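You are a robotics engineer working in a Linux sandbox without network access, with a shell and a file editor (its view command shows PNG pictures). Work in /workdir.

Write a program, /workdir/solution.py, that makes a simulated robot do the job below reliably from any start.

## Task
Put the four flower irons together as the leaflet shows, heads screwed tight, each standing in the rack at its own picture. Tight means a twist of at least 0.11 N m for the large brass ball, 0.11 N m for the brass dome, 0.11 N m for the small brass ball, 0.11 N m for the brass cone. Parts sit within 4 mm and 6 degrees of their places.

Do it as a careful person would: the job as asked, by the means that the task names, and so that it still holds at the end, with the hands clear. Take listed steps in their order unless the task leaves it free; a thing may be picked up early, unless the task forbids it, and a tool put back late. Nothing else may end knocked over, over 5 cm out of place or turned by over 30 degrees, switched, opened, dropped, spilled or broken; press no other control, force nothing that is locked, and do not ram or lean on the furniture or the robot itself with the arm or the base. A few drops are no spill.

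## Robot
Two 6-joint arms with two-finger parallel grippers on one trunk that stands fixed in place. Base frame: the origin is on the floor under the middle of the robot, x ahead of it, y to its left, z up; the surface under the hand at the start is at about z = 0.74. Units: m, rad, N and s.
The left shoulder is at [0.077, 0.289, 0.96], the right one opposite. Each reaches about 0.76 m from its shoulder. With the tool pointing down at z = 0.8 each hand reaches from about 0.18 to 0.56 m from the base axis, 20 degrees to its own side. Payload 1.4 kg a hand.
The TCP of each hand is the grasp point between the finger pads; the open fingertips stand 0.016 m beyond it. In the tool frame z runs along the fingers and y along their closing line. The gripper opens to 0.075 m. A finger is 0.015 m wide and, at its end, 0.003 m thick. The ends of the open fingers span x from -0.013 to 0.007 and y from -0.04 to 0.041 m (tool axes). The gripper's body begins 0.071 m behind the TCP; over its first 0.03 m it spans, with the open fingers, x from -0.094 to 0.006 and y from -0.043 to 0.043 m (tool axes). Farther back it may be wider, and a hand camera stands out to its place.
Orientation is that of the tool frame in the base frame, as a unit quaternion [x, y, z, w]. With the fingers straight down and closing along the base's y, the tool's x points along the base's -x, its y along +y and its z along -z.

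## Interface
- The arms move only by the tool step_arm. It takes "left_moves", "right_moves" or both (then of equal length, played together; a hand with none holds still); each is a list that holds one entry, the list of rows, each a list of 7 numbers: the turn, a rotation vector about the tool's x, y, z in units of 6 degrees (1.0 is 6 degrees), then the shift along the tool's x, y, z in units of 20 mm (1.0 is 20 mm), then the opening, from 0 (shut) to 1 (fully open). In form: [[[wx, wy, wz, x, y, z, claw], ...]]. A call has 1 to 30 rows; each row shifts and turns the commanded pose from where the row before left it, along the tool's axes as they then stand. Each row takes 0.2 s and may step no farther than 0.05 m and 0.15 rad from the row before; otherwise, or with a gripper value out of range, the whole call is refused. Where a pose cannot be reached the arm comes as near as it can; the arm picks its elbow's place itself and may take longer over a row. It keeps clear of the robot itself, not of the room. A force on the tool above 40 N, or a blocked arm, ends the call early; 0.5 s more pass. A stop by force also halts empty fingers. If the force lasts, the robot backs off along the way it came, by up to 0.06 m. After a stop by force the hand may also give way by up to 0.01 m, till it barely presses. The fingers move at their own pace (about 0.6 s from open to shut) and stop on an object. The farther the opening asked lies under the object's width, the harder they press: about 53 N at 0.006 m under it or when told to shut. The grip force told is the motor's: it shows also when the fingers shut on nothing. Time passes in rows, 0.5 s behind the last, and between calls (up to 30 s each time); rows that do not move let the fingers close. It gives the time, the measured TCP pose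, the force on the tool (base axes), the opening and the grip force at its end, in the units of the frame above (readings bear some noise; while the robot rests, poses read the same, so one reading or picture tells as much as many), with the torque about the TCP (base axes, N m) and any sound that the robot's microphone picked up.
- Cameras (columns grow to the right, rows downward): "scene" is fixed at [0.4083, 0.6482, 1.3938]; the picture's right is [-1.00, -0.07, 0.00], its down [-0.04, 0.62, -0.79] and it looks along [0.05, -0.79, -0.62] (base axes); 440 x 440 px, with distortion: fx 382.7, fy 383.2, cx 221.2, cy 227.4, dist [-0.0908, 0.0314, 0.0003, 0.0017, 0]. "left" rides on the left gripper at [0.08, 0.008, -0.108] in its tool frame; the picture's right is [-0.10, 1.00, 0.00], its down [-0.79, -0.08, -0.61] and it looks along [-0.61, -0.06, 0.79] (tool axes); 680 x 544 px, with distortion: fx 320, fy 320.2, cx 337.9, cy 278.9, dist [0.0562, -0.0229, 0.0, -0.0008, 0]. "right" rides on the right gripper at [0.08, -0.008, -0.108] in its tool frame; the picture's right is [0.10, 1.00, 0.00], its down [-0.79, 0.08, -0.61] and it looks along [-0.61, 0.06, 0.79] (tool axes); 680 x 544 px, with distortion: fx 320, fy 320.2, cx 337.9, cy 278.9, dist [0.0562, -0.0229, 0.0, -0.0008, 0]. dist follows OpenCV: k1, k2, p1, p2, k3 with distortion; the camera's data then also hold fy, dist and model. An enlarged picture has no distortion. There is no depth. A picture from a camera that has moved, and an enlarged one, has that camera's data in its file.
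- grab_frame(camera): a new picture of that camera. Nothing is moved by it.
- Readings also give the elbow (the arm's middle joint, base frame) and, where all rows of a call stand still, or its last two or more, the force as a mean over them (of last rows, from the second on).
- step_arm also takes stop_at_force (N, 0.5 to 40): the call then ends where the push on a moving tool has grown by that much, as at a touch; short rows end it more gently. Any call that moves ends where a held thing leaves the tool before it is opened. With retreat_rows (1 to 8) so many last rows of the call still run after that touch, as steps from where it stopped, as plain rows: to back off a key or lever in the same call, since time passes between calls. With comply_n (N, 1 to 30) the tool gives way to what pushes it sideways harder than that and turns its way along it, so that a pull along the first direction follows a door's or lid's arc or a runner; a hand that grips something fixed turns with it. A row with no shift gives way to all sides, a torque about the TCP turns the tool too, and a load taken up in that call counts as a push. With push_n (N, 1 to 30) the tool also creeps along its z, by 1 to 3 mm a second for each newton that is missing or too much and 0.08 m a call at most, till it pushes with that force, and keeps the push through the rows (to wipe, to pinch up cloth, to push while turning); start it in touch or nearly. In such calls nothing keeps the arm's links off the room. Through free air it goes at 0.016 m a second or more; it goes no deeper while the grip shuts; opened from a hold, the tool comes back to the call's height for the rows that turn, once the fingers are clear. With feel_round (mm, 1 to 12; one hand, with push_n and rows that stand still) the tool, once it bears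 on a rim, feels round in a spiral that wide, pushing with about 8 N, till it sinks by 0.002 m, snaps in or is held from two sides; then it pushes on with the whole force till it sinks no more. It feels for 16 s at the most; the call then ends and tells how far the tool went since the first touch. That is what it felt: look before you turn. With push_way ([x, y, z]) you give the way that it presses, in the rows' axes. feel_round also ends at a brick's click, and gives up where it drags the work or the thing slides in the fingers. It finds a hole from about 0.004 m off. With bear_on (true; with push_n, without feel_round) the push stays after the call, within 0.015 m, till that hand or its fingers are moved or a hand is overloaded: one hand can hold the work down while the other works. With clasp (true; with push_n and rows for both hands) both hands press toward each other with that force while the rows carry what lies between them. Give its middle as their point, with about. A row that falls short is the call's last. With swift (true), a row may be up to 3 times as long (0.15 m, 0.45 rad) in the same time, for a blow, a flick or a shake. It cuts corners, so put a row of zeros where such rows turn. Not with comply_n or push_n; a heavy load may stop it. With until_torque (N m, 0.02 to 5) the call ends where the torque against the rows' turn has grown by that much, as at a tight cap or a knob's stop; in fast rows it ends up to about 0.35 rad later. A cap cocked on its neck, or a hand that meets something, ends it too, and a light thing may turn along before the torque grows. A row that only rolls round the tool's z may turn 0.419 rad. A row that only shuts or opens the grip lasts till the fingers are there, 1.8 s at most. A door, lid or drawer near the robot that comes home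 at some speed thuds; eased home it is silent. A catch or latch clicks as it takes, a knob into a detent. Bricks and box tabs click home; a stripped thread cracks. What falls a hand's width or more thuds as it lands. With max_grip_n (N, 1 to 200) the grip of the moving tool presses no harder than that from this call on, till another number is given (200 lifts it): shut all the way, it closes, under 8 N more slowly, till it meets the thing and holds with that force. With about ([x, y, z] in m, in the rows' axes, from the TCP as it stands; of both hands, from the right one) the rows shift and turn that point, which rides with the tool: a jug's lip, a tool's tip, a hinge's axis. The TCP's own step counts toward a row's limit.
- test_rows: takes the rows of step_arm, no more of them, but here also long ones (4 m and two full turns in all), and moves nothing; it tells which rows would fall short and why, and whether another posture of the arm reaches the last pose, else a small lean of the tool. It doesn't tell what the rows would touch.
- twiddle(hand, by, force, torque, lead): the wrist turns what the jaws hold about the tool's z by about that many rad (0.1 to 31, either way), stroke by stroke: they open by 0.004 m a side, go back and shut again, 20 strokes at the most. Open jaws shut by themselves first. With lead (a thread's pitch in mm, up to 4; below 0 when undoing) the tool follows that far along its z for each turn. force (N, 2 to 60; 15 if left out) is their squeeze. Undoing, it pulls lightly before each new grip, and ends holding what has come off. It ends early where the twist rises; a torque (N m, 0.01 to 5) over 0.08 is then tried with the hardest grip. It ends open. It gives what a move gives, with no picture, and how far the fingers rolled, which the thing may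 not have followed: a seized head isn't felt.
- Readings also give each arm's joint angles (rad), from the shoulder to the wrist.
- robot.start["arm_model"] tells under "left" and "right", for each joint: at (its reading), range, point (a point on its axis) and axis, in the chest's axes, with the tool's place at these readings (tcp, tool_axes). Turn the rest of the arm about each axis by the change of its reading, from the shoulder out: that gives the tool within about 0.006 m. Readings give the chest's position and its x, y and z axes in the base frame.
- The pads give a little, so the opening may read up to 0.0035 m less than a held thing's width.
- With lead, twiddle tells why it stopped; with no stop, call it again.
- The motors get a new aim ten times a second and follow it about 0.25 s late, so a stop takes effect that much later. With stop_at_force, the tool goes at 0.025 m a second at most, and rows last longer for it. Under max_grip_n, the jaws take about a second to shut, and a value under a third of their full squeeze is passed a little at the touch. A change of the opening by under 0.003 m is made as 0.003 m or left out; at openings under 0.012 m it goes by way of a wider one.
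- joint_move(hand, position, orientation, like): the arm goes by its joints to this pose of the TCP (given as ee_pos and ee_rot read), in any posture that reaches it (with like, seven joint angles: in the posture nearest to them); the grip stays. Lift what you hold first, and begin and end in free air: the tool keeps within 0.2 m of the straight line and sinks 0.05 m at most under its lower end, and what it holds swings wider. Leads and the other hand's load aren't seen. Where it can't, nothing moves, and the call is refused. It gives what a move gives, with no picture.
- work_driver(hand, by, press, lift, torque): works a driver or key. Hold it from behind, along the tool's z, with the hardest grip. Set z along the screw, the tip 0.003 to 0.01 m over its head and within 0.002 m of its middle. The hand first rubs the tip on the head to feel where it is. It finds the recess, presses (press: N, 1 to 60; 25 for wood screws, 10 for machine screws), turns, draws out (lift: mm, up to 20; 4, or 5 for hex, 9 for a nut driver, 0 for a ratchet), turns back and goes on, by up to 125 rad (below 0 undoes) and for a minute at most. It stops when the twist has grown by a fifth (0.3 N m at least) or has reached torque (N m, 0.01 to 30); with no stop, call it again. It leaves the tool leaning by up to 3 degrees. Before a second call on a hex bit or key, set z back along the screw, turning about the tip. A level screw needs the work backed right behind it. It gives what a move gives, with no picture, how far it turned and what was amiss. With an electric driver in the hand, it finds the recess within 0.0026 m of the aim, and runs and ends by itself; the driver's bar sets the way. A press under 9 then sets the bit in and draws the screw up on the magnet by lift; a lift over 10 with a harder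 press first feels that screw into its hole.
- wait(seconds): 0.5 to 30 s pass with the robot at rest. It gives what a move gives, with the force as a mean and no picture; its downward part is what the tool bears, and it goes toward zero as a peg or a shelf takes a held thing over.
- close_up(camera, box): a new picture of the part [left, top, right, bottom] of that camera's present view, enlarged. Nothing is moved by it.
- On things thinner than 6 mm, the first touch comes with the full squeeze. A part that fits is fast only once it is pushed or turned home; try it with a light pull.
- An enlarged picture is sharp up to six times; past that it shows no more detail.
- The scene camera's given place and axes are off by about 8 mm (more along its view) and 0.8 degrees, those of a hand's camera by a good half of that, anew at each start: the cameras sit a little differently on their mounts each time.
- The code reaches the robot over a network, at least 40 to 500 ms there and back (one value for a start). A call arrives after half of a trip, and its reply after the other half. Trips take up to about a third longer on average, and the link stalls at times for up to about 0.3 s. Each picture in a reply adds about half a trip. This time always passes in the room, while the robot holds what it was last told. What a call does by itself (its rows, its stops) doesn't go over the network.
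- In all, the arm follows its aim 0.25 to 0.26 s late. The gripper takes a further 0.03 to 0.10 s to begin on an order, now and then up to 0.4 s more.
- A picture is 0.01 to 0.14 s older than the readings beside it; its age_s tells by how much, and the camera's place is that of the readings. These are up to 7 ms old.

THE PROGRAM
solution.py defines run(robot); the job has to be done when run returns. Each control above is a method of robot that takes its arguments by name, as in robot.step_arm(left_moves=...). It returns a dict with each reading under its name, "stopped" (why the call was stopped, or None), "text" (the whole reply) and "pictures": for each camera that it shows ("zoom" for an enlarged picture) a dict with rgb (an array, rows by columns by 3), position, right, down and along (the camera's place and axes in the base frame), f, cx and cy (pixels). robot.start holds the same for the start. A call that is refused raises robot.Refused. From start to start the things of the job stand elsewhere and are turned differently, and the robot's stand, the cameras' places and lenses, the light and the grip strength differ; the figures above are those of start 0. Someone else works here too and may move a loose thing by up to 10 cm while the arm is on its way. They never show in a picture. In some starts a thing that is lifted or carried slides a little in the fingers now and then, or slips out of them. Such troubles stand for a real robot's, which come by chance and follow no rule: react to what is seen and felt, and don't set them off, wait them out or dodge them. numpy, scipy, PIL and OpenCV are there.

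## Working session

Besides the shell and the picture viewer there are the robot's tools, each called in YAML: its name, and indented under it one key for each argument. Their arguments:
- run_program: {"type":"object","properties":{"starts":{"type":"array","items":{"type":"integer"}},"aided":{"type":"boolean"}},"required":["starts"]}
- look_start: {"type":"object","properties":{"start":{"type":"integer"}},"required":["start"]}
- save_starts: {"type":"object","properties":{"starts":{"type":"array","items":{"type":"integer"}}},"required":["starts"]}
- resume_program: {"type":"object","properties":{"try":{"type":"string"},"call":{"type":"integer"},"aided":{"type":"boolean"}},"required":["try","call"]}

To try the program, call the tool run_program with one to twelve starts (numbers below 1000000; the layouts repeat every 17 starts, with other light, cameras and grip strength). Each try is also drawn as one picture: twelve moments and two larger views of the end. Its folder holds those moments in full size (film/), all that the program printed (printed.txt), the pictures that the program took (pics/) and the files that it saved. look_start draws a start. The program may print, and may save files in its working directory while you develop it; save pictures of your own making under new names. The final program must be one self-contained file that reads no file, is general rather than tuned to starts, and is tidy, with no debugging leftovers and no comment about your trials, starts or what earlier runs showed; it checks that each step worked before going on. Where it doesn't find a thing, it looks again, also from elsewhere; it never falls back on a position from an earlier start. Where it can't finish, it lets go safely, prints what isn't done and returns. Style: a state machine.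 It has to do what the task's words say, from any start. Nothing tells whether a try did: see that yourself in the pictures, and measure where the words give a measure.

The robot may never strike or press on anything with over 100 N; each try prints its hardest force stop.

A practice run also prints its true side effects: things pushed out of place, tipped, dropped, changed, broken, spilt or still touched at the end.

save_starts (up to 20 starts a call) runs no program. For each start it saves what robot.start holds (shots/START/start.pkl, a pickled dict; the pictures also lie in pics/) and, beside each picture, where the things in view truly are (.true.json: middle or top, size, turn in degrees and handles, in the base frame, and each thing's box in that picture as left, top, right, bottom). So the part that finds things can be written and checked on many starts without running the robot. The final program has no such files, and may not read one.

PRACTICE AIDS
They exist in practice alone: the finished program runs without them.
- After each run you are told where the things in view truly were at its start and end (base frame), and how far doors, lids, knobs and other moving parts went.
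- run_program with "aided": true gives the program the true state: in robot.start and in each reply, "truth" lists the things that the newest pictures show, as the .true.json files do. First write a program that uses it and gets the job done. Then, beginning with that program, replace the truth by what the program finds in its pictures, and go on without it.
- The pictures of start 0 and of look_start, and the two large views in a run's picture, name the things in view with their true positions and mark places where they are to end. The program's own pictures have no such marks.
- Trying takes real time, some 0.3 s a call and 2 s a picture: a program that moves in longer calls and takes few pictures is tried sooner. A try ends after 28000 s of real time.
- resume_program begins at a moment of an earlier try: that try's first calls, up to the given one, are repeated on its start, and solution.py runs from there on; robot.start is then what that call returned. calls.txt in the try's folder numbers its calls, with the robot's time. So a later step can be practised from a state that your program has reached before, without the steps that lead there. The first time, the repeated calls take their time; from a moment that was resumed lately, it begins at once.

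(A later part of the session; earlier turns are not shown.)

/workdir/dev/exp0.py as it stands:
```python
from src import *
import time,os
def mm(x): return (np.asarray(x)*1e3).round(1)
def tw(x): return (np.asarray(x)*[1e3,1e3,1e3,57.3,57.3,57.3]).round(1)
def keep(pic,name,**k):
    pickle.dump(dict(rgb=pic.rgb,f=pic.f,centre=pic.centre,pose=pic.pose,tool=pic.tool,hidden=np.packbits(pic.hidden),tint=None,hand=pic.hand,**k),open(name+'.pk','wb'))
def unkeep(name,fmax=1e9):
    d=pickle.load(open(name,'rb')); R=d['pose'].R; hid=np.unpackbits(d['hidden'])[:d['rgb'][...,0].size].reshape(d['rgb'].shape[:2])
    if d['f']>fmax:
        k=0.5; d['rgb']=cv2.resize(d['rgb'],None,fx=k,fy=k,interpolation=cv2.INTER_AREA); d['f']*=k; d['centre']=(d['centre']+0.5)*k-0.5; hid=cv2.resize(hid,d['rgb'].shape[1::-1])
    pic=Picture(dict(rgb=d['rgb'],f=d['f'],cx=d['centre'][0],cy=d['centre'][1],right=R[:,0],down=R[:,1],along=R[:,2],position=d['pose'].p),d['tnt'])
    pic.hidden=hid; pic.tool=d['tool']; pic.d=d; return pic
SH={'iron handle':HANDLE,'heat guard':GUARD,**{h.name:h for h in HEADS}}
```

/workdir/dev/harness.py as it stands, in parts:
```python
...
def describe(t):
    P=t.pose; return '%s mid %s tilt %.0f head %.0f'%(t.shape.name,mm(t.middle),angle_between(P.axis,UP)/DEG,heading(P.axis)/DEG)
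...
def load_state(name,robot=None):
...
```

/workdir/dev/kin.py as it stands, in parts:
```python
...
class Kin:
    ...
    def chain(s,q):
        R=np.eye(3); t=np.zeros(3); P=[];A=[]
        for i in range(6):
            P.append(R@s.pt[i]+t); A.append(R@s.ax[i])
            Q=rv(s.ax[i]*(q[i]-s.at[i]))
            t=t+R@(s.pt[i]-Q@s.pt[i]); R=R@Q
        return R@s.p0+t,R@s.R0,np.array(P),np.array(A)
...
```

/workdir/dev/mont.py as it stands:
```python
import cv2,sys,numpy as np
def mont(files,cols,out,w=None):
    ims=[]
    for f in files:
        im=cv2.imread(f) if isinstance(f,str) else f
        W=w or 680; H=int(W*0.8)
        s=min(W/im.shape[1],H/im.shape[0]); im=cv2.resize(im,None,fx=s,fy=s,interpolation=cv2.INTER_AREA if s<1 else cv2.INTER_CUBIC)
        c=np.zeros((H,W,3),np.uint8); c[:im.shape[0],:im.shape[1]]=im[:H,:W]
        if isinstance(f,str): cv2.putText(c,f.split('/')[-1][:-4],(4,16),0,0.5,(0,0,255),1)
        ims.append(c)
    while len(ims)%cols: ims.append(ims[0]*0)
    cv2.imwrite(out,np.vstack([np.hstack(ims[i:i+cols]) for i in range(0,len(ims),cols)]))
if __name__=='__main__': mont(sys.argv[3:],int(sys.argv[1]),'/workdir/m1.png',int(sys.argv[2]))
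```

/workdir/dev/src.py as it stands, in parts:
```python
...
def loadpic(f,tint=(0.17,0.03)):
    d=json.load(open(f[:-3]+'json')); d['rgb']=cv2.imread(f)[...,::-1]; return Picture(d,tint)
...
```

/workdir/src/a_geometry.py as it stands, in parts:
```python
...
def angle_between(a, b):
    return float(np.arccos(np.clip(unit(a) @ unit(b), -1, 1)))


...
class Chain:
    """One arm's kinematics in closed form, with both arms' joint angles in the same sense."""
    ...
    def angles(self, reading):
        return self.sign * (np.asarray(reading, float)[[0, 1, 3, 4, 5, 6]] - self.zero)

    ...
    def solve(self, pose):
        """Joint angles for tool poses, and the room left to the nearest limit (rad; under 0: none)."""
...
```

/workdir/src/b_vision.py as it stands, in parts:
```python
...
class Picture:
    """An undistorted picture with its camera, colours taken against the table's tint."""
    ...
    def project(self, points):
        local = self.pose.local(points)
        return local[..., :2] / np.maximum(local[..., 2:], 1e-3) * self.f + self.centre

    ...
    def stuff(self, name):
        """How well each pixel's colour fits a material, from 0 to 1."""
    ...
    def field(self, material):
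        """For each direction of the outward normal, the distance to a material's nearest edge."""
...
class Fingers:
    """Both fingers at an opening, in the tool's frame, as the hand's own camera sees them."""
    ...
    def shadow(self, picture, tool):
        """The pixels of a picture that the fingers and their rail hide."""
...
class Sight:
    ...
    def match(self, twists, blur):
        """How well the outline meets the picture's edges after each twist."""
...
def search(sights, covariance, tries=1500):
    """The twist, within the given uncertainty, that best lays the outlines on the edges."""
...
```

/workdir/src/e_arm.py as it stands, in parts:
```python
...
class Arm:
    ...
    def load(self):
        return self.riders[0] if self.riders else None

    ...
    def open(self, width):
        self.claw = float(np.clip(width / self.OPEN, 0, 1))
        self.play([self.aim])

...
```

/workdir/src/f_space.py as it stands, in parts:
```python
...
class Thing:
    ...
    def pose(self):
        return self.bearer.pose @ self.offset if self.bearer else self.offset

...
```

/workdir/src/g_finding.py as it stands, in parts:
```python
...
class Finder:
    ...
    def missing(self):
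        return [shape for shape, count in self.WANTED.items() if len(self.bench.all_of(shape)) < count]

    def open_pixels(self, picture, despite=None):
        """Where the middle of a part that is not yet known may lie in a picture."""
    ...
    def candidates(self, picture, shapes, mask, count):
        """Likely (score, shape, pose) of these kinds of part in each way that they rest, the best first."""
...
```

View /workdir/m1.png

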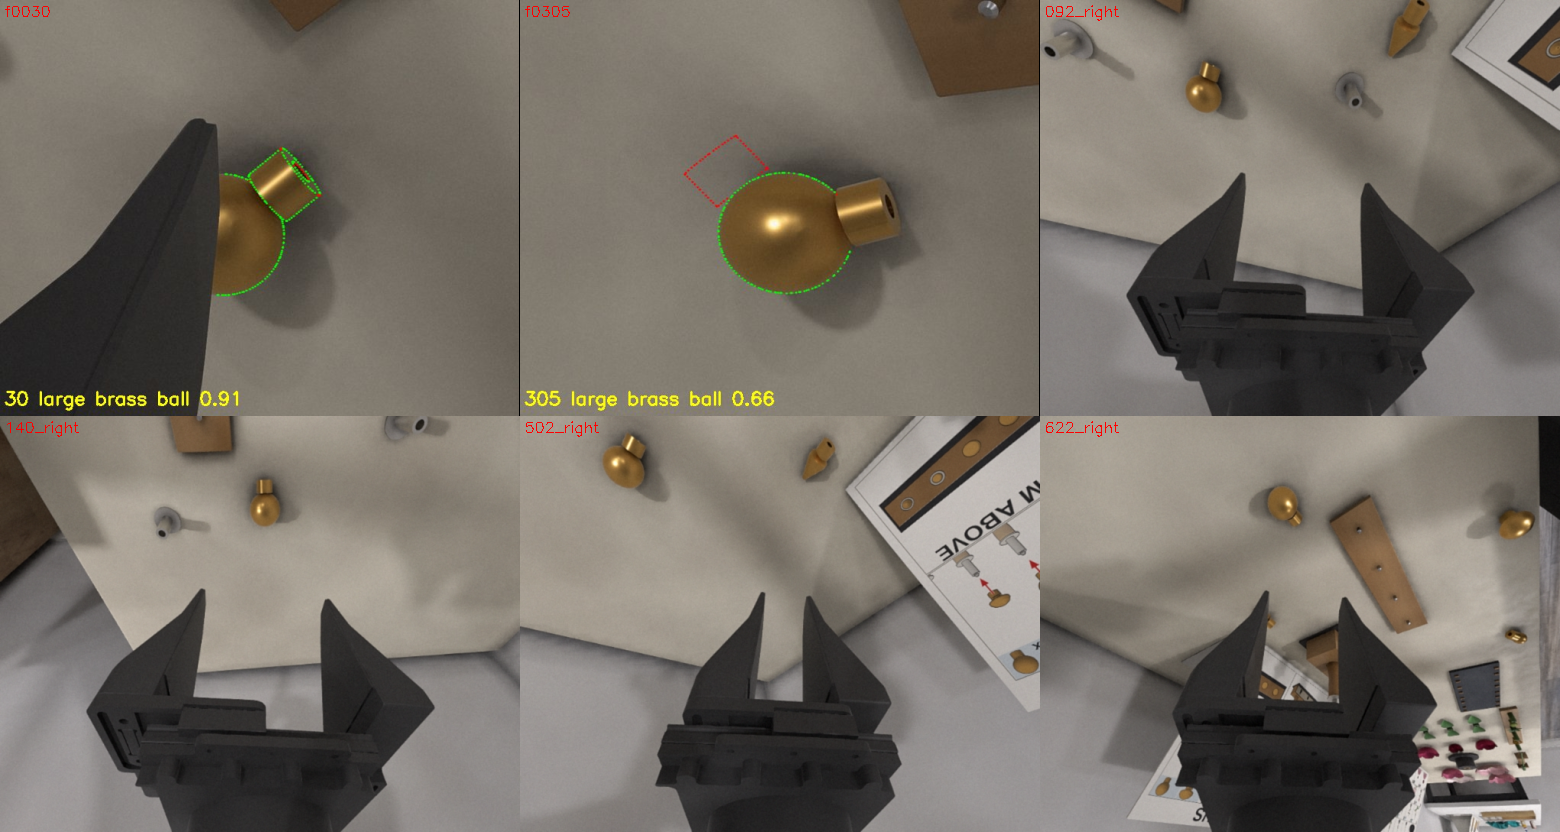

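```bash
cd /workdir && cat dev/t_rackin.py | head -30; sed -n '/^class Chain/,$p' src/a_geometry.py | grep -n "def " ; sed -n '/^class Errors/,/^class Calibration/p' src/d_calibration.py; ls runs/036_start31/*.pkl | tail -12; cat runs/036_start31/pics/502_right.json
```

```text
from harness import *
run=sys.argv[1]; start=int(sys.argv[2])
F=load_fits(run); tint={d['hand']:d['tint'] for d in F}
from collections import OrderedDict
seen=OrderedDict()
for d in F: seen.setdefault(d['n'],[]).append(d)
files=sorted(glob.glob('/workdir/runs/%s/pics/*_[lr]*.png'%run))[2:]
byfile={d['file']:d for d in F}
fd=Finder(None); out=[]
for f in files[:int(sys.argv[3])]:
    hand='left' if 'left' in f else 'right'
    p=loadpic(f,tint.get(hand,list(tint.values())[0])); p.hidden[300:]=1
    t=time.time(); r=fd.rack_in(None,p)
    print(os.path.basename(f),'cam',mm(p.pose.p), r and ('sup %.2f seen %.2f'%(r.support,r.seen),mm(r.pose.p),'%.0f'%(heading(r.pose.R[:,0])/DEG)),'%.1fs'%(time.time()-t))
4:    def __init__(self, model, chest):
18:    def angles(self, reading):
21:    def frames(self, q):
27:        def link(length, angle):
40:    def pose(self, q):
43:    def solve(self, pose):
61:    def twists(self, q, about):
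66:    def loads(self, q):
class Errors:
    """How an arm truly lies against its readings."""

    JOINTS, SAG, PLAY, FLANGE, BASE = slice(0, 6), slice(6, 10), 10, slice(11, 17), slice(17, 22)
    PRIOR = np.r_[np.full(6, 1.6 * DEG), DEG * np.array([0.07, 0.1, 0.5, 0.5]), 0.05 * DEG,
                  np.full(3, 1.8 * MM), np.full(3, 1.0 * DEG), np.full(3, 6 * MM), np.full(2, 0.5 * DEG)]
    USUAL = np.r_[np.zeros(6), DEG * np.array([0.08, 0, 0.4, 0.1]), 0.08 * DEG, np.zeros(11)]
    READING = 0.8e-3

    def __init__(self, chain):
        self.chain = chain
        self.values = self.USUAL.copy()

    def offsets(self, q, swing=0.0):
        """True joint angles less their readings; swing is the way that the first joint last went."""
        sag = np.r_[0, self.values[self.SAG], 0] * self.chain.loads(q)
        return self.values[self.JOINTS] + sag - np.eye(6)[0] * self.values[self.PLAY] * swing

    def flange(self):
        return Pose().nudged(self.values[self.FLANGE])

    def stand(self):
        shift, tilt = np.split(self.values[self.BASE], [3])
        return Pose().turned(rot(np.r_[tilt, 0]), self.chain.base).shifted(shift)

    def pose(self, q, swing=0.0):
        """The tool's true pose at these readings."""
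        return self.stand() @ self.chain.pose(q + self.offsets(q, swing)) @ self.flange()

    def solve(self, pose):
        """The readings at which the tool has these true poses, and the room left to the limits."""
        q, _ = self.chain.solve(self.stand().inv() @ pose @ self.flange().inv())
        readings = q - self.offsets(q)
        return readings, np.minimum(_, self.chain.solve(self.chain.pose(readings))[1])

    def slopes(self, q, swing, about):
        """How a point that rides on the tool shifts and turns with each value."""
        joints, tool = self.chain.twists(q + self.offsets(q, swing), about), self.pose(q, swing)

        def rigid(axes, origin):
            return np.block([[axes, np.cross(axes.T, about - origin).T], [np.zeros((3, 3)), axes]])

        return np.c_[joints, (joints * self.chain.loads(q))[:, 1:5], -swing * joints[:, 0],
                     rigid(tool.R, tool.p), rigid(np.eye(3), self.chain.base)[:, :5]]

    def jitter(self, q, about):
        """The covariance of such a point's pose that comes from the readings' coarseness."""
        joints = self.chain.twists(q, about)
        return joints @ joints.T * self.READING ** 2


class Calibration:
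runs/036_start31/s0381_choose.pkl
runs/036_start31/s0391_place.pkl
runs/036_start31/s0412_choose.pkl
runs/036_start31/s0414_recover.pkl
runs/036_start31/s0462_choose.pkl
runs/036_start31/s0465_recover.pkl
runs/036_start31/s0540_choose.pkl
runs/036_start31/s0540_recover.pkl
runs/036_start31/s0616_choose.pkl
runs/036_start31/s0616_recover.pkl
runs/036_start31/s0693_choose.pkl
runs/036_start31/s0693_recover.pkl
{"position": [0.469, -0.3016, 1.0279], "right": [0.6866, 0.6861, 0.2405], "down": [0.273, -0.5499, 0.7893], "along": [0.6738, -0.4762, -0.5649], "f": 320.0, "cx": 337.9, "cy": 278.9, "fy": 320.2, "dist": [0.0562, -0.0229, 0.0, -0.0008, 0], "model": "radial", "age_s": 0.125}
```

```bash
cd /workdir && cat > dev/t_cand.py <<'EOF'
from harness import *
def placed(job,f,width=0.03):
    arm=job.bench.arms['right' in os.path.basename(f)] if 'zoom' not in f else job.bench.arms[1]
    st=pickle.load(open('/workdir/shots/0/start.pkl','rb')); a0=Chain(st['arm_model'][arm.name],np.array(st['chest position']))
    lens=a0.pose(a0.angles(st[arm.name+'_joint angles'])).inv()@Picture(st['pictures'][arm.name],arm.tint).told
    p=loadpic(f,arm.tint); q=arm.chain.solve(p.told@lens.inv())[0]
    p.tool=arm.errors.pose(q); p.pose=p.tool@arm.lens; p.hidden|=Fingers(width).shadow(p,p.tool); p.hand,p.joints,p.swing=arm.name,q,0.0
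    return arm,p
if __name__=='__main__':
    job,d=load_state('/workdir/runs/036_start31/s0540_choose.pkl'); F=job.finder
    print([describe(t) for t in job.bench.things if not t.bearer],[s.name for s in F.missing()])
    for n in ('502','622','490','539','092','140'):
        arm,p=placed(job,'/workdir/runs/036_start31/pics/%s_right.png'%n)
        P=np.array([[0.466,-0.424,0.754]]); u=np.int32(p.project(P)[0]); m=F.open_pixels(p); c=p.stuff('brass')>0.3
        print(n,u,'open',m[u[1],u[0]],'brass',c[u[1]-4:u[1]+5,u[0]-4:u[0]+5].mean(),p.colours[u[1]+3,u[0]+3],arm.tint,[(round(s,2),mm(q.at(sh.middle)),round(angle_between(q.axis,UP)/DEG)) for s,sh,q in F.candidates(p,[HEADS[0]],m&c,3)][:3])
        cv2.imwrite('/tmp/c%s.png'%n,np.hstack([p.rgb[...,::-1],np.dstack([m*255,np.uint8(p.stuff('brass')*255),np.uint8(p.field('brass').min(0)==0)*255])]))
EOF
cd dev && python3 t_cand.py; cd ..; python3 dev/mont.py 1 1100 /tmp/c502.png /tmp/c622.png
```

```text
['rack mid [547.  -69.1 770. ] tilt 0 head 0', 'brass cone mid [ 465.2 -427.4  752.1] tilt 79 head -90', 'brass dome mid [ 268.7 -267.7  755.2] tilt 3 head -66', 'small brass ball mid [276.1 -35.6 750.3] tilt 86 head 124'] ['large brass ball']
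502 [150  65] open 0 brass 1.0 [4.4403 0.8583 0.1642] [0.1322 0.0154] [(np.float64(0.42), array([ 457.8, -436.3,  758.3]), 73), (np.float64(0.37), array([ 604.3, -309. ,  758.3]), 73), (np.float64(0.36), array([ 455.6, -429.9,  758.3]), 73)]
622 [321 122] open 0 brass 1.0 [4.8929 0.6301 0.128 ] [0.1322 0.0154] [(np.float64(0.5), array([ 472.9, -433.4,  758.3]), 73), (np.float64(0.36), array([ 471.3, -438. ,  758.3]), 73), (np.float64(0.31), array([ 284.6, -269.7,  758.3]), 73)]
490 [204 126] open 0 brass 1.0 [4.2812 0.8965 0.1763] [0.1322 0.0154] [(np.float64(0.51), array([ 592.7, -308. ,  758.3]), 73), (np.float64(0.41), array([ 455.5, -433. ,  758.3]), 73), (np.float64(0.41), array([ 592.7, -308. ,  758.3]), 73)]
539 [398 112] open 0 brass 1.0 [4.5462 0.7991 0.1505] [0.1322 0.0154] [(np.float64(0.61), array([ 456. , -432.9,  758.3]), 73), (np.float64(0.38), array([ 458.4, -440.1,  758.3]), 73), (np.float64(0.29), array([ 471.3, -435.3,  758.3]), 73)]
092 [222 115] open 0 brass 1.0 [4.3758 0.8896 0.1797] [0.1322 0.0154] [(np.float64(0.52), array([ 458.5, -434.3,  758.3]), 73), (np.float64(0.36), array([ 608.7, -309. ,  758.3]), 73), (np.float64(0.31), array([ 472.5, -432.2,  758.3]), 73)]
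140 [349 112] open 0 brass 1.0 [4.5408 0.838  0.1705] [0.1322 0.0154] [(np.float64(0.6), array([ 457.7, -435.5,  758.3]), 73), (np.float64(0.57), array([ 456.2, -430.7,  758.3]), 73), (np.float64(0.29), array([ 470.9, -436.3,  758.3]), 73)]
```

View /workdir/m1.png

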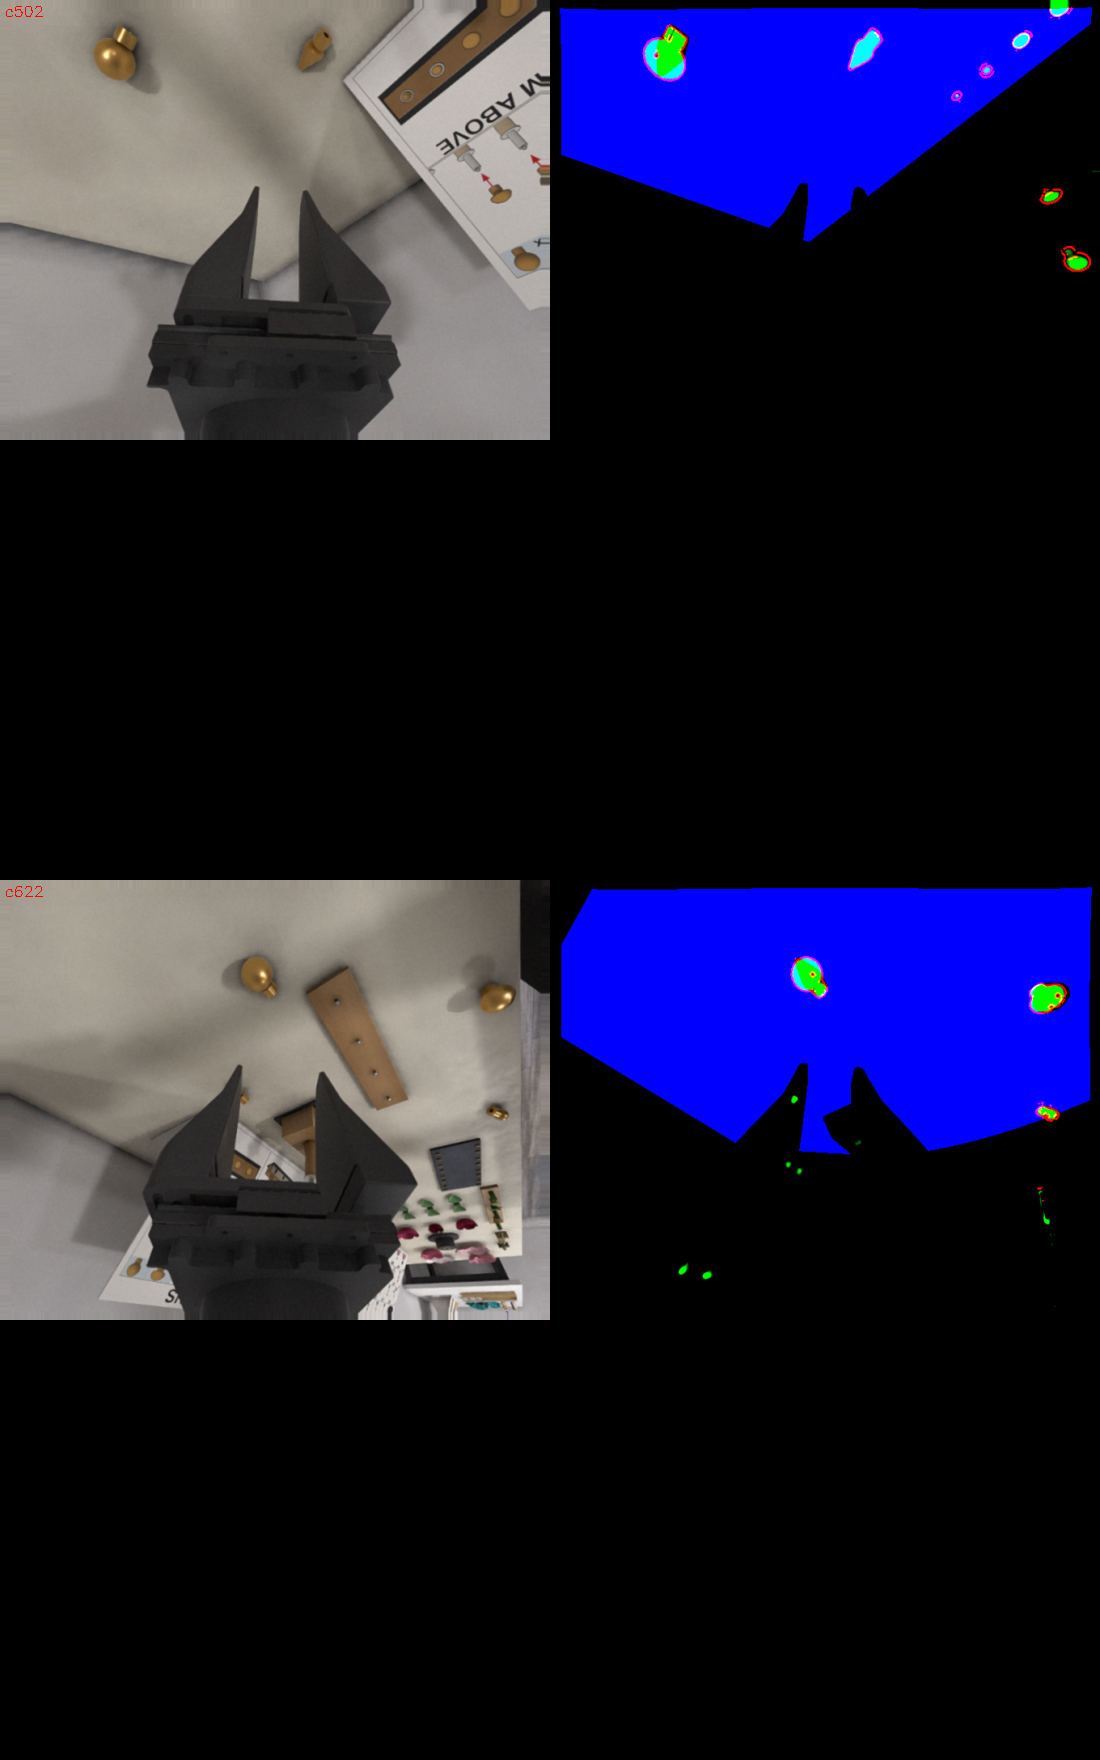

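```bash
cd /workdir && python3 - <<'EOF'
import re,glob,collections,numpy as np
S=collections.defaultdict(list); A=collections.defaultdict(list)
for f in sorted(glob.glob('runs/03[3-6]*/log.txt')):
    state=None; ctx=None; G=collections.OrderedDict()
    for l in open(f):
        m=re.search(r'STATE (\w+)',l)
        if m: state=m[1]; ctx=None
        m=re.search(r'  > (\w+)',l)
        if m: ctx=m[1]
        m=re.match(r' *(\d+) .*fit#(\d+) \w (.*) sup (\S+) seen (\S+)',l)
        if m and (state=='survey' or ctx=='find_again'): G.setdefault((state,m[1]),[]).append((float(m[4]),float(m[5]),m[3],m[2]))
    for (st,n),fs in G.items():
        fs=[x for x in fs if x[1]>0.5]
        if not fs: continue
        b=max(fs); o=max([x[0] for x in fs if x[2]!=b[2]],default=0)
        (S if st=='survey' else A)[b[2]].append((b[0],o,f[5:16],b[3]))
for name,D in (('survey',S),('again',A)):
    for k,v in D.items():
        v.sort(); print(name,k,len(v),' '.join('%.2f'%x[0] for x in v if x[0]>0.45 and x[0]<0.86),'| n>=.86:',sum(x[0]>=0.86 for x in v),'| rival max %.2f'%max([x[1] for x in v if x[0]>0.8],default=0))
print([(k,x) for k,v in S.items() for x in v if 0.55<x[0]<0.8 and k not in('handle','guard')])
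EOF
```

```text
survey handle 105 0.46 0.47 0.48 0.48 0.48 0.52 0.55 0.69 0.74 0.77 0.79 0.80 0.84 0.85 | n>=.86: 59 | rival max 0.00
survey large brass ball 21 0.66 | n>=.86: 20 | rival max 0.98
survey small brass ball 36 0.47 0.48 0.49 0.49 0.50 0.50 0.52 0.52 0.54 0.56 0.58 0.64 0.67 0.68 0.82 | n>=.86: 14 | rival max 0.59
survey guard 70 0.47 0.73 0.75 0.76 0.77 0.78 0.78 0.78 0.80 0.80 0.80 0.81 0.82 0.82 0.82 0.83 0.83 0.83 0.84 0.85 | n>=.86: 45 | rival max 0.00
survey brass cone 32 0.48 0.54 0.58 0.65 0.78 0.79 0.79 0.80 0.81 0.83 0.85 | n>=.86: 17 | rival max 0.58
survey brass dome 20 0.62 | n>=.86: 19 | rival max 0.96
again handle 67 0.85 | n>=.86: 66 | rival max 0.00
again guard 62 0.65 0.77 0.80 0.81 0.82 0.83 0.83 0.84 0.84 0.85 0.85 | n>=.86: 51 | rival max 0.00
again large brass ball 36 0.85 | n>=.86: 35 | rival max 0.00
again brass dome 14 0.84 0.85 | n>=.86: 12 | rival max 0.00
again small brass ball 12 0.83 | n>=.86: 11 | rival max 0.00
again brass cone 12 0.75 0.85 | n>=.86: 10 | rival max 0.00
[('large brass ball', (0.66, 0.43, '036_start31', '305')), ('small brass ball', (0.56, 0, '036_start31', '34')), ('small brass ball', (0.58, 0, '036_start23', '50')), ('small brass ball', (0.64, 0.38, '036_start26', '35')), ('small brass ball', (0.67, 0, '036_start23', '36')), ('small brass ball', (0.68, 0.5, '035_start23', '448')), ('brass cone', (0.58, 0.48, '035_start18', '89')), ('brass cone', (0.65, 0.6, '035_start23', '486')), ('brass cone', (0.78, 0.69, '035_start32', '33')), ('brass cone', (0.79, 0.44, '035_start23', '432')), ('brass cone', (0.79, 0.45, '035_start23', '428')), ('brass dome', (0.62, 0.62, '035_start32', '37'))]
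```

```bash
cd /workdir; ls; wc -l src/*.py; cat src/g_finding.py
```

```text
dev
m1.png
m2.png
pics
runs
shots
show_truth.py
solution.py
src
start0
   236 src/a_geometry.py
   532 src/b_vision.py
    67 src/c_parts.py
   121 src/d_calibration.py
   221 src/e_arm.py
   291 src/f_space.py
   397 src/g_finding.py
   134 src/h_planning.py
   300 src/i_handling.py
   193 src/j_job.py
  2492 total


# ---------------------------------------------------------------- finding things

class Finder:
    """Finds the rack and the parts in the hand cameras' pictures."""

    WANTED = {HANDLE: 4, GUARD: 4, **dict.fromkeys(HEADS, 1)}
    AREA = np.array([[0.2, -0.56], [0.78, 0.5]])
    SUPPORT, RACK_SUPPORT = {"wood": 0.65, "grey": 0.74, "brass": 0.5}, 0.73

    def __init__(self, bench):
        self.bench, self.guard_down = bench, False
        x, y = np.meshgrid(*(np.arange(low + 0.02, high, 0.04) for low, high in self.AREA.T))
        self.spots = np.c_[x.ravel(), y.ravel(), np.full(x.size, TABLE_Z)]

    def sight(self, arm, picture, shape, guess, doubt, thing=None, tries=1500):
        """Fit a shape whose pose is known to within a doubt, allowing for what may hide it.

        A head that is seen from its top hides its neck, so it keeps the axis that it was known to have.
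        """
        middle = guess.at(shape.middle)
        if not thing or thing not in (arm.load.family() if arm.load else ()):
            doubt = doubt + self.bench.calibration.doubt(picture, middle)
        found = fit(shape, guess, doubt, [picture], self.bench.screens(arm, picture.pose.p, middle, [thing]), tries)
        eye = unit(picture.pose.p - middle)
        if thing and shape in HEADS and min(found.pose.axis @ eye, thing.pose.axis @ eye) > 0.82:
            found.pose = thing.pose.shifted(found.pose.at(UP * shape.band) - thing.pose.at(UP * shape.band))
        return found

    def see(self, arm, picture, thing, doubt, tries=1500):
        return self.sight(arm, picture, thing.shape, thing.pose, doubt, thing, tries)

    @staticmethod
    def looseness(shape):
        """The doubt of a thing that has been put in its place: an iron may lean in its hole."""
        if shape is RACK:
            return spread([2 * MM, 2 * MM, MM], 0.5 * DEG)
        above = {HANDLE: 0, GUARD: Handle.SHOULDER}.get(shape, Handle.THREAD_END) - 0.017
        return levered(spread(1.3 * MM, [2 * DEG, 2 * DEG, 0]), shape.middle + UP * above)

    def believes(self, shape, found):
        return found.support > 0.8 * self.SUPPORT[shape.material] and found.seen > 0.15

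    def view(self, arm, points, despite, slope):
        """Take a camera to some near view of these points that looks down at about this slope."""

        def worth(cameras):
            way = points.mean(0) - cameras.p
            return (-6 * np.maximum(np.linalg.norm(way, axis=1), 0.25) - 2 * np.abs(unit(way)[:, 2] + slope)
                    + self.bench.random.uniform(0, 0.5, len(way)))

        self.bench.go_look(arm, worth, points, despite)

    def survey_view(self, arm, want, distance):
        """Look down on the most wanted part of the table, and lower the want of what is now seen."""

        def quality(cameras):
            way = self.spots - cameras.p[..., None, :]
            near = np.clip((distance - np.linalg.norm(way, axis=-1)) / 0.12 + 1, 0, 1)
            return arm.sees(cameras, self.spots) * near * np.clip((-unit(way)[..., 2] - 0.55) / 0.3, 0, 1)

        self.bench.go_look(arm, lambda cameras: quality(cameras) @ want / 5)
        want *= 1 - 0.8 * quality(arm.pose @ arm.lens)
        return arm.look()

    def free_arms(self):
        return [arm for arm in self.bench.arms if not arm.load]

    def busier_arm(self, want):
        """The free arm on whose side more is left to see; the other one gets out of the picture."""
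        arm = max(self.free_arms(), key=lambda one: np.sort(want[one.side * self.spots[:, 1] > 0])[-40:].sum()
                  * (1.6 if abs(one.pose.p[1]) < 0.33 else 1))
        self.bench.park(self.bench.other(arm))
        return arm

    def nearest_arm(self, point):
        arm = min(self.free_arms(), key=lambda one: norm(point - one.chain.base) - 0.1 * (abs(one.pose.p[1]) < 0.33))
        self.bench.park(self.bench.other(arm))
        return arm

    def rack_in(self, picture):
        """The best fit of the rack, the same way round as before, to a picture's long patches of wood."""
        wood = cv2.morphologyEx(np.uint8(picture.stuff("wood") > 0.5), cv2.MORPH_OPEN, disc(5)) * (picture.hidden == 0)
        count, labels = cv2.connectedComponents(wood)
        fits = []
        for label in range(1, count):
            patch = picture.on_level(np.argwhere(labels == label)[:, ::-1], TABLE_Z + Rack.TOP)
            corners = cv2.boxPoints(cv2.minAreaRect(np.float32(patch[:, :2])))
            side = max(np.diff(corners, axis=0), key=norm)
            if 0.18 < norm(side) < 0.42:
                turned = bool(self.bench.rack) and side @ self.bench.rack.pose.R[:2, 0] < 0
                pose = Pose(spin(2, heading(side) + np.pi * turned), np.r_[corners.mean(0), TABLE_Z])
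                for doubt in (spread(15 * MM, 2.5 * DEG), spread(6 * MM, 1.5 * DEG)):
                    found = fit(RACK, pose, doubt, [picture], tries=4000)
                    pose = found.pose
                fits.append(found)
        return max((found for found in fits if found.support > self.RACK_SUPPORT and found.seen > 0.7),
                   key=lambda found: found.support, default=None)

    def take_rack(self, picture, found):
        """Go on with the rack where this picture has it."""
        bench = self.bench
        if not bench.rack:
            bench.rack = Thing(RACK, found.pose)
            bench.things.append(bench.rack)
        bench.calibration.new_rack(found.pose)
        bench.calibration.add(picture, found)
        bench.rack.put(None, bench.calibration.rack())

    def locate_rack(self):
        """Search the table for the rack."""
        want = np.exp(-0.5 * (((self.spots[:, :2] - [0.55, 0]) / [0.09, 0.25]) ** 2).sum(1))
        for _ in range(12):
            arm = self.busier_arm(want)
            picture = self.survey_view(arm, want, 0.5)
            found = self.rack_in(picture)
            if found:
                return self.take_rack(picture, found)
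        raise Trouble("the rack is not to be found")

    def check_rack(self):
        """Look whether the rack stands where it did, and find it anew if not."""
        bench, rack = self.bench, self.bench.rack
        arm = self.nearest_arm(rack.middle)
        for _ in range(2):
            self.view(arm, rack.pose.at([[-0.11, 0, Rack.TOP], [0.11, 0, Rack.TOP]]), rack.family(), 0.75)
            picture = arm.look()
            found = self.see(arm, picture, rack, spread([8 * MM, 8 * MM, 0], [0, 0, 2 * DEG]), 4000)
            if found.support > self.RACK_SUPPORT:
                if norm(found.pose.p[:2] - rack.pose.p[:2]) < 3 * MM and norm(found.pose.minus(rack.pose)[5]) < DEG:
                    return
                self.take_rack(picture, found)
                break
        else:
            self.locate_rack()
        self.calibrate(arm, 3)

    def calibrate(self, arm, views=9):
        """Look at the rack from many postures. Tells how far the long face at its -y seemed the pictured one."""
        bench, earlier, votes = self.bench, [], []
        rack, calibration = bench.rack, bench.calibration

        def worth(cameras):
            way = rack.middle - cameras.p
            q = arm.errors.solve(cameras @ arm.lens.inv())[0]
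            new = np.min([np.linalg.norm(q - before, axis=1) for before in earlier or [q]], axis=0)
            near = np.minimum(0.42 - np.linalg.norm(way, axis=1), 0) + np.minimum(-0.4 - unit(way)[:, 2], 0)
            return np.minimum(new, 1.3) + 20 * near + bench.random.uniform(0, 0.2, len(q))

        for _ in range(2 * views):
            bench.go_look(arm, worth, rack.pose.at([[-0.11, 0, Rack.TOP], [0.11, 0, Rack.TOP]]), rack.family())
            picture = arm.look()
            found = self.see(arm, picture, rack, spread(4 * MM, 0.7 * DEG) * (len(earlier) < 3), 4000)
            if found.support < 0.9 and len(earlier) < 3:
                found = max(found, self.rack_in(picture) or found, key=lambda one: one.support)
            if found.support > self.RACK_SUPPORT and found.seen > 0.5:
                calibration.add(picture, found)
                rack.put(None, calibration.rack())
                earlier.append(arm.q)
                votes.append(self.pictured_side(picture, found.pose))
            if len(earlier) == views:
                return sum(votes)
        raise Trouble(f"the {arm.name} camera sees too little of the rack")

    @staticmethod
    def pictured_side(picture, rack):
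        """Above 0 if the rack's -y face shows the white strip or its +y face bare wood, below 0 if the reverse."""
        side = np.sign(rack.local(picture.pose.p)[1])
        face = rack.at(np.c_[np.linspace(-0.12, 0.12, 60), np.full(60, side * Rack.HALF[1]), np.full(60, 0.026)])
        face = face[picture.shows(face) & (unit(picture.pose.p - face) @ rack.R[:, 1] * side > 0.3)]
        return side * (sample(picture.stuff("wood"), picture.project(face)) - 0.5).sum()

    def missing(self):
        return [shape for shape, count in self.WANTED.items() if len(self.bench.all_of(shape)) < count]

    def open_pixels(self, picture, despite=None):
        """Where the middle of a part that is not yet known may lie in a picture."""
        rows, cols = np.indices(picture.hidden.shape)
        places = picture.on_level(np.dstack([cols, rows]), TABLE_Z + 0.015)
        mask = np.all((places[..., :2] > self.AREA[0] - 0.03) & (places[..., :2] < self.AREA[1]), -1)
        mask = np.uint8(mask & (np.linalg.norm(places - picture.pose.p, axis=2) < 0.55) & (picture.hidden == 0))
        for thing in self.bench.things:
            skin = thing.pose.at(thing.shape.skin)
            if thing is not despite and picture.shows(skin).any() and picture.pose.local(skin)[:, 2].min() > 0.02:
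                cv2.fillConvexPoly(mask, cv2.convexHull(np.int32(picture.project(skin))), 0)
        return mask

    def candidates(self, picture, shapes, mask, count):
        """Likely (score, shape, pose) of these kinds of part in each way that they rest, the best first."""
        if mask.sum() < 25:
            return []
        return sorted(((score, shape, pose) for shape in shapes
                       for tilt in shape.rests[:1 if shape is GUARD and not self.guard_down else None]
                       for score, pose in shape.silhouettes.scan(picture, tilt, mask, count)),
                      key=lambda candidate: -candidate[0])

    def on_table(self, arm, picture, shape, guess, slack, thing=None):
        """Fit a part that rests on the table or on a board, from a guess that may be off by this slack."""
        middle, tilt = guess.at(shape.middle), angle_between(guess.axis, UP)
        ray, level = unit(middle - picture.pose.p), spin(2, heading(guess.axis))
        lean = 8 * DEG if shape in HEADS else 1.5 * DEG
        doubt = spread([slack, slack, 0.5 * MM], [lean, lean, 8 * DEG * np.sin(tilt)], level)
        doubt[:3, :3] += np.outer(ray, ray) * (5 * MM) ** 2
        return self.sight(arm, picture, shape, guess, doubt, thing, 2500)

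    @staticmethod
    def grounded(shape, pose, picture):
        """A pose moved along the sight line toward resting on the table or a board; None if it is far from both."""
        height = pose.p[2] + shape.lowest(angle_between(pose.axis, UP)) - TABLE_Z
        if not -0.008 < height < 0.018:
            return None
        way = pose.at(shape.middle) - picture.pose.p
        if shape is HANDLE:
            level = 0.006 * (height > 0.003)
        else:
            mask = np.ones(picture.hidden.shape, np.uint8)
            cv2.fillConvexPoly(mask, cv2.convexHull(np.int32(picture.project(pose.at(shape.skin)))), 0)
            out = cv2.distanceTransform(mask, cv2.DIST_L2, 3) * norm(way) / picture.f
            wood = picture.stuff("wood")[(out > 2 * MM) & (out < 7 * MM) & (picture.hidden == 0)]
            level = Table.BOARD * (wood.sum() / (1 + len(wood)) + 40 * height > 0.56)
        return along(pose.p + 0.6 * (level - height) * unit(way) / min(unit(way)[2], -0.5), pose.axis)

    def identify(self, arm, shapes, place, thing=None):
        """Take a close look at a place; gives the kind of part that best fits there, its pose and support."""
        length = max(shape.length for shape in shapes)
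        picture = arm.zoom(place[None], 0.6 * length + 0.012)
        mask = np.zeros(picture.hidden.shape, np.uint8)
        cv2.circle(mask, np.int32(picture.project(place)), int(0.016 * picture.f / norm(place - picture.pose.p)), 1, -1)
        mask &= self.open_pixels(picture, thing) & (picture.stuff(shapes[0].material) > 0.3)
        guesses = self.candidates(picture, shapes, mask, 1 if len(shapes) > 1 else 2)
        if thing:
            guesses.insert(0, (guesses[0][0] if guesses else 1, thing.shape, thing.pose))
        best, merit = (None, None, 0), 0
        for score, shape, guess in guesses[:6]:
            if score > max(0.7 * guesses[0][0], 0.3):
                found = self.on_table(arm, picture, shape, guess, 2 * MM, thing)
                pose = self.grounded(shape, found.pose, picture)
                if pose and found.seen > (0.5 if thing else 0.7) and found.merit > merit:
                    best, merit = (shape, pose, found.support), found.merit
        return best

    def note(self, thing, pose):
        """Enter a part that lies on the table, and what that tells of the table."""
        thing.put(None, pose)
        if thing not in self.bench.things:
            self.bench.things.append(thing)
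        self.bench.table.prove([thing, self.bench.rack])
        if pose.p[2] + thing.shape.lowest(angle_between(pose.axis, UP)) < TABLE_Z + 0.0035:
            self.bench.table.bare |= self.bench.table.under([thing], 0.005)

    def solid(self, arm, thing, eye):
        """Whether a part that was seen from one eye lies at the same place from another, as no printed one does."""

        def worth(cameras):
            way = thing.middle - cameras.p
            return (-6 * np.maximum(np.linalg.norm(way, axis=1), 0.3) - 3 * np.maximum(unit(way)[:, 2], -0.65)
                    - 6 * np.maximum(unit(way) @ unit(thing.middle - eye), 0.8))

        with suppress(Trouble):
            self.bench.go_look(arm, worth, thing.middle[None])
            pose = self.find_again(arm, thing)
            return pose and norm(pose.at(thing.shape.middle) - thing.middle) < 8 * MM

    def harvest(self, arm, picture, strictness):
        """Enter the missing parts that a picture shows, each borne out by a close look; near the leaflet, by two."""
        bench, doubtful = self.bench, []
        for kinds in ([HANDLE], HEADS, [GUARD]):
            shapes, tried = [shape for shape in kinds if shape in self.missing()], []
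            if not shapes:
                continue
            coloured = picture.bare() == 0 if GUARD in kinds else picture.stuff(kinds[0].material) > 0.3
            for score, shape, pose in self.candidates(picture, shapes, self.open_pixels(picture) & coloured, 6):
                place = pose.at(shape.middle)
                near = [*tried, *(thing.middle for thing in bench.things)]
                if score < 0.45 or len(tried) > 6 or not set(kinds) & set(self.missing()):
                    break
                if min(norm(place - other) for other in near) < 0.014:
                    continue
                tried.append(place)
                shape, pose, support = self.identify(arm, kinds, place)
                if shape in self.missing() and support > strictness * self.SUPPORT[shape.material]:
                    if Table.behind(bench.rack, pose.p):
                        doubtful.append(Thing(shape, pose))
                    else:
                        self.note(Thing(shape, pose), pose)
        for thing in doubtful:
            if thing.shape in self.missing() and self.solid(arm, thing, picture.pose.p):
                self.note(thing, thing.pose)

    def survey(self, around=None):
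        """Search till no part is missing: near a place first or, with none given, all over the table."""
        want = np.where((self.spots[:, 0] < 0.72) & (np.abs(self.spots[:, 1] + 0.04) < 0.44), 1.0, 0.2)
        if around is not None:
            want = 0.05 * want + 5 * np.exp(-0.5 * (np.linalg.norm((self.spots - around)[:, :2], axis=1) / 0.09) ** 2)
        for view in range(26):
            if not self.missing() and (around is not None or want.mean() < 0.2):
                break
            want *= 1 / min(want.max(), 1)
            arm = self.busier_arm(want)
            picture = self.survey_view(arm, want, 0.36)
            self.bench.table.learn(picture)
            self.guard_down |= view > 11
            self.harvest(arm, picture, 1 if view < 16 else 0.85)
        for arm in self.bench.arms:
            self.bench.park(arm)

    def find_again(self, arm, thing):
        """Take a close look at a thing that is about to be taken; gives its pose, or None if it is not there."""
        if thing.bearer:
            found = self.see(arm, arm.zoom(thing.ends, 0.02), thing, self.looseness(thing.shape))
            return found.pose if self.believes(thing.shape, found) else None
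        shape, pose, support = self.identify(arm, [thing.shape], thing.middle, thing)
        return pose if shape and support > 0.85 * self.SUPPORT[shape.material] else None

    def in_hand(self, arm, picture=None):
        """Find how the load now lies in the fingers."""
        thing = arm.load
        picture = picture or arm.zoom(thing.ends, thing.shape.radius + 0.012)
        lever, fits = thing.middle - arm.pose.at([0, 0, 0.008]), []
        for scale in (1, 3):
            doubt = spread(MM * np.array([2 * scale, 0.7, 2 * scale]), DEG * np.array([2, 4 * scale, 2]), arm.pose.R)
            fits.append(self.see(arm, picture, thing, levered(doubt, lever), 1500 * scale))
            if fits[0].support > 0.85:
                break
        found = max(fits, key=lambda one: one.support - 0.03 * fits.index(one))
        if not found.support:
            raise Trouble(f"the {thing.shape.name} is not seen in the fingers")
        thing.put(arm, found.pose)
        return found

    def measure(self, thing, seat):
        """Where a part's foot lies from its seat's mouth, how surely, and the turn that would stand it upright."""
        offsets, tilts, both_seen = [], [], False
        doubt = spread(2 * MM, 1.5 * DEG) if thing.bearer in self.bench.arms else self.looseness(thing.shape)
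        mark = next((one for one in seat.bearer.riders if one.shape is GUARD and one is not thing), seat.bearer)
        mouth = seat.bearer.pose.at(seat.mouth)
        points = np.r_[thing.ends, [mouth - UP * {RACK: 0.02, HANDLE: 0.07, GUARD: 0.04}[mark.shape]]]
        for arm in sorted(self.bench.arms, key=lambda one: one is not thing.bearer):
            picture = arm.zoom(points, 0.018)
            part = self.in_hand(arm, picture) if arm is thing.bearer else self.see(arm, picture, thing, doubt)
            if not part.support:
                continue
            base = self.see(arm, picture, mark, self.looseness(mark.shape))
            both_seen |= base.seen > 0.1
            way, local = unit(mouth - picture.pose.p), mark.pose.local(mouth)
            error = (self.scatter(thing.shape, part, 0 * UP) + self.scatter(mark.shape, base, local)
                     + np.outer(way, way) * (2 * MM) ** 2)
            offsets.append((part.pose.p - base.pose.at(local), error))
            upright = rotvec(turning(part.pose.axis, UP))[:2]
            tilts.append((upright, part.covariance[3:5, 3:5] + np.eye(2) * (0.5 * DEG) ** 2))
        if not both_seen:
            raise Trouble(f"the cameras do not see the {thing.shape.name} at its seat")
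        return *fuse(offsets), np.r_[fuse(tilts)[0], 0]

    def scatter(self, shape, found, point):
        """The covariance of a point of a fitted shape; a fit that is poorly borne out may be far off."""
        weakness = np.clip(self.SUPPORT[shape.material] - found.support, 0, 0.25)
        return (levered(found.covariance, found.pose.R @ (point - shape.middle))[:3, :3]
                + np.eye(3) * (25 * MM * weakness) ** 2)

    def face(self, bearer, points, anew=False):
        """The arm that has these points over a thing in view from the side; one is taken there if need be."""
        arm = self.nearest_arm(points[0])
        if anew or not self.bench.in_view(arm, points, bearer.family()):
            self.view(arm, points, bearer.family(), 0.4)
        return arm

    def check_seat(self, seat, shape):
        """Look whether a part is in a seat, if it should or might be, and note what is seen."""
        bench, thing = self.bench, seat.occupant
        if not thing and shape not in self.missing():
            return False
        pose = thing.pose if thing else seat.pose
        for attempt in range(3):
            arm = self.face(seat.bearer, pose.at(np.outer([0.4, 0.7], UP * shape.length)), attempt > 0)
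            picture = arm.zoom(pose.at([[0, 0, 0], [0, 0, shape.length]]), 0.02)
            if self.believes(shape, self.sight(arm, picture, shape, pose, self.looseness(shape), thing, 3000)):
                if not thing:
                    bench.things.append(Thing(shape, pose))
                    bench.things[-1].put(seat.bearer, pose)
                return True
        if thing:
            bench.forget(thing)
        return False

    def check_iron(self, iron, shape):
        """Look whether an iron has its guard and its head, and whether a tight head is right down on the guard."""
        if all([self.check_seat(Seat.on_shaft(iron, part), part) for part in (GUARD, shape)]) and iron.head.tight:
            for attempt in range(2):
                self.face(iron, iron.pose.at(np.outer([Handle.SHOULDER, HANDLE.length + 0.01], UP)), attempt > 0)
                with suppress(Trouble):
                    seen = self.measure(iron.head, Seat(iron, UP * Handle.THREAD_END))[:2]
                    if fuse([seen, (0 * UP, np.diag([0.5 * MM, 0.5 * MM, 1]) ** 2)])[0][2] < 1.8 * MM:
                        return
            iron.head.tight = False
            raise Trouble(f"the {shape.name} is not seen screwed right down")
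```

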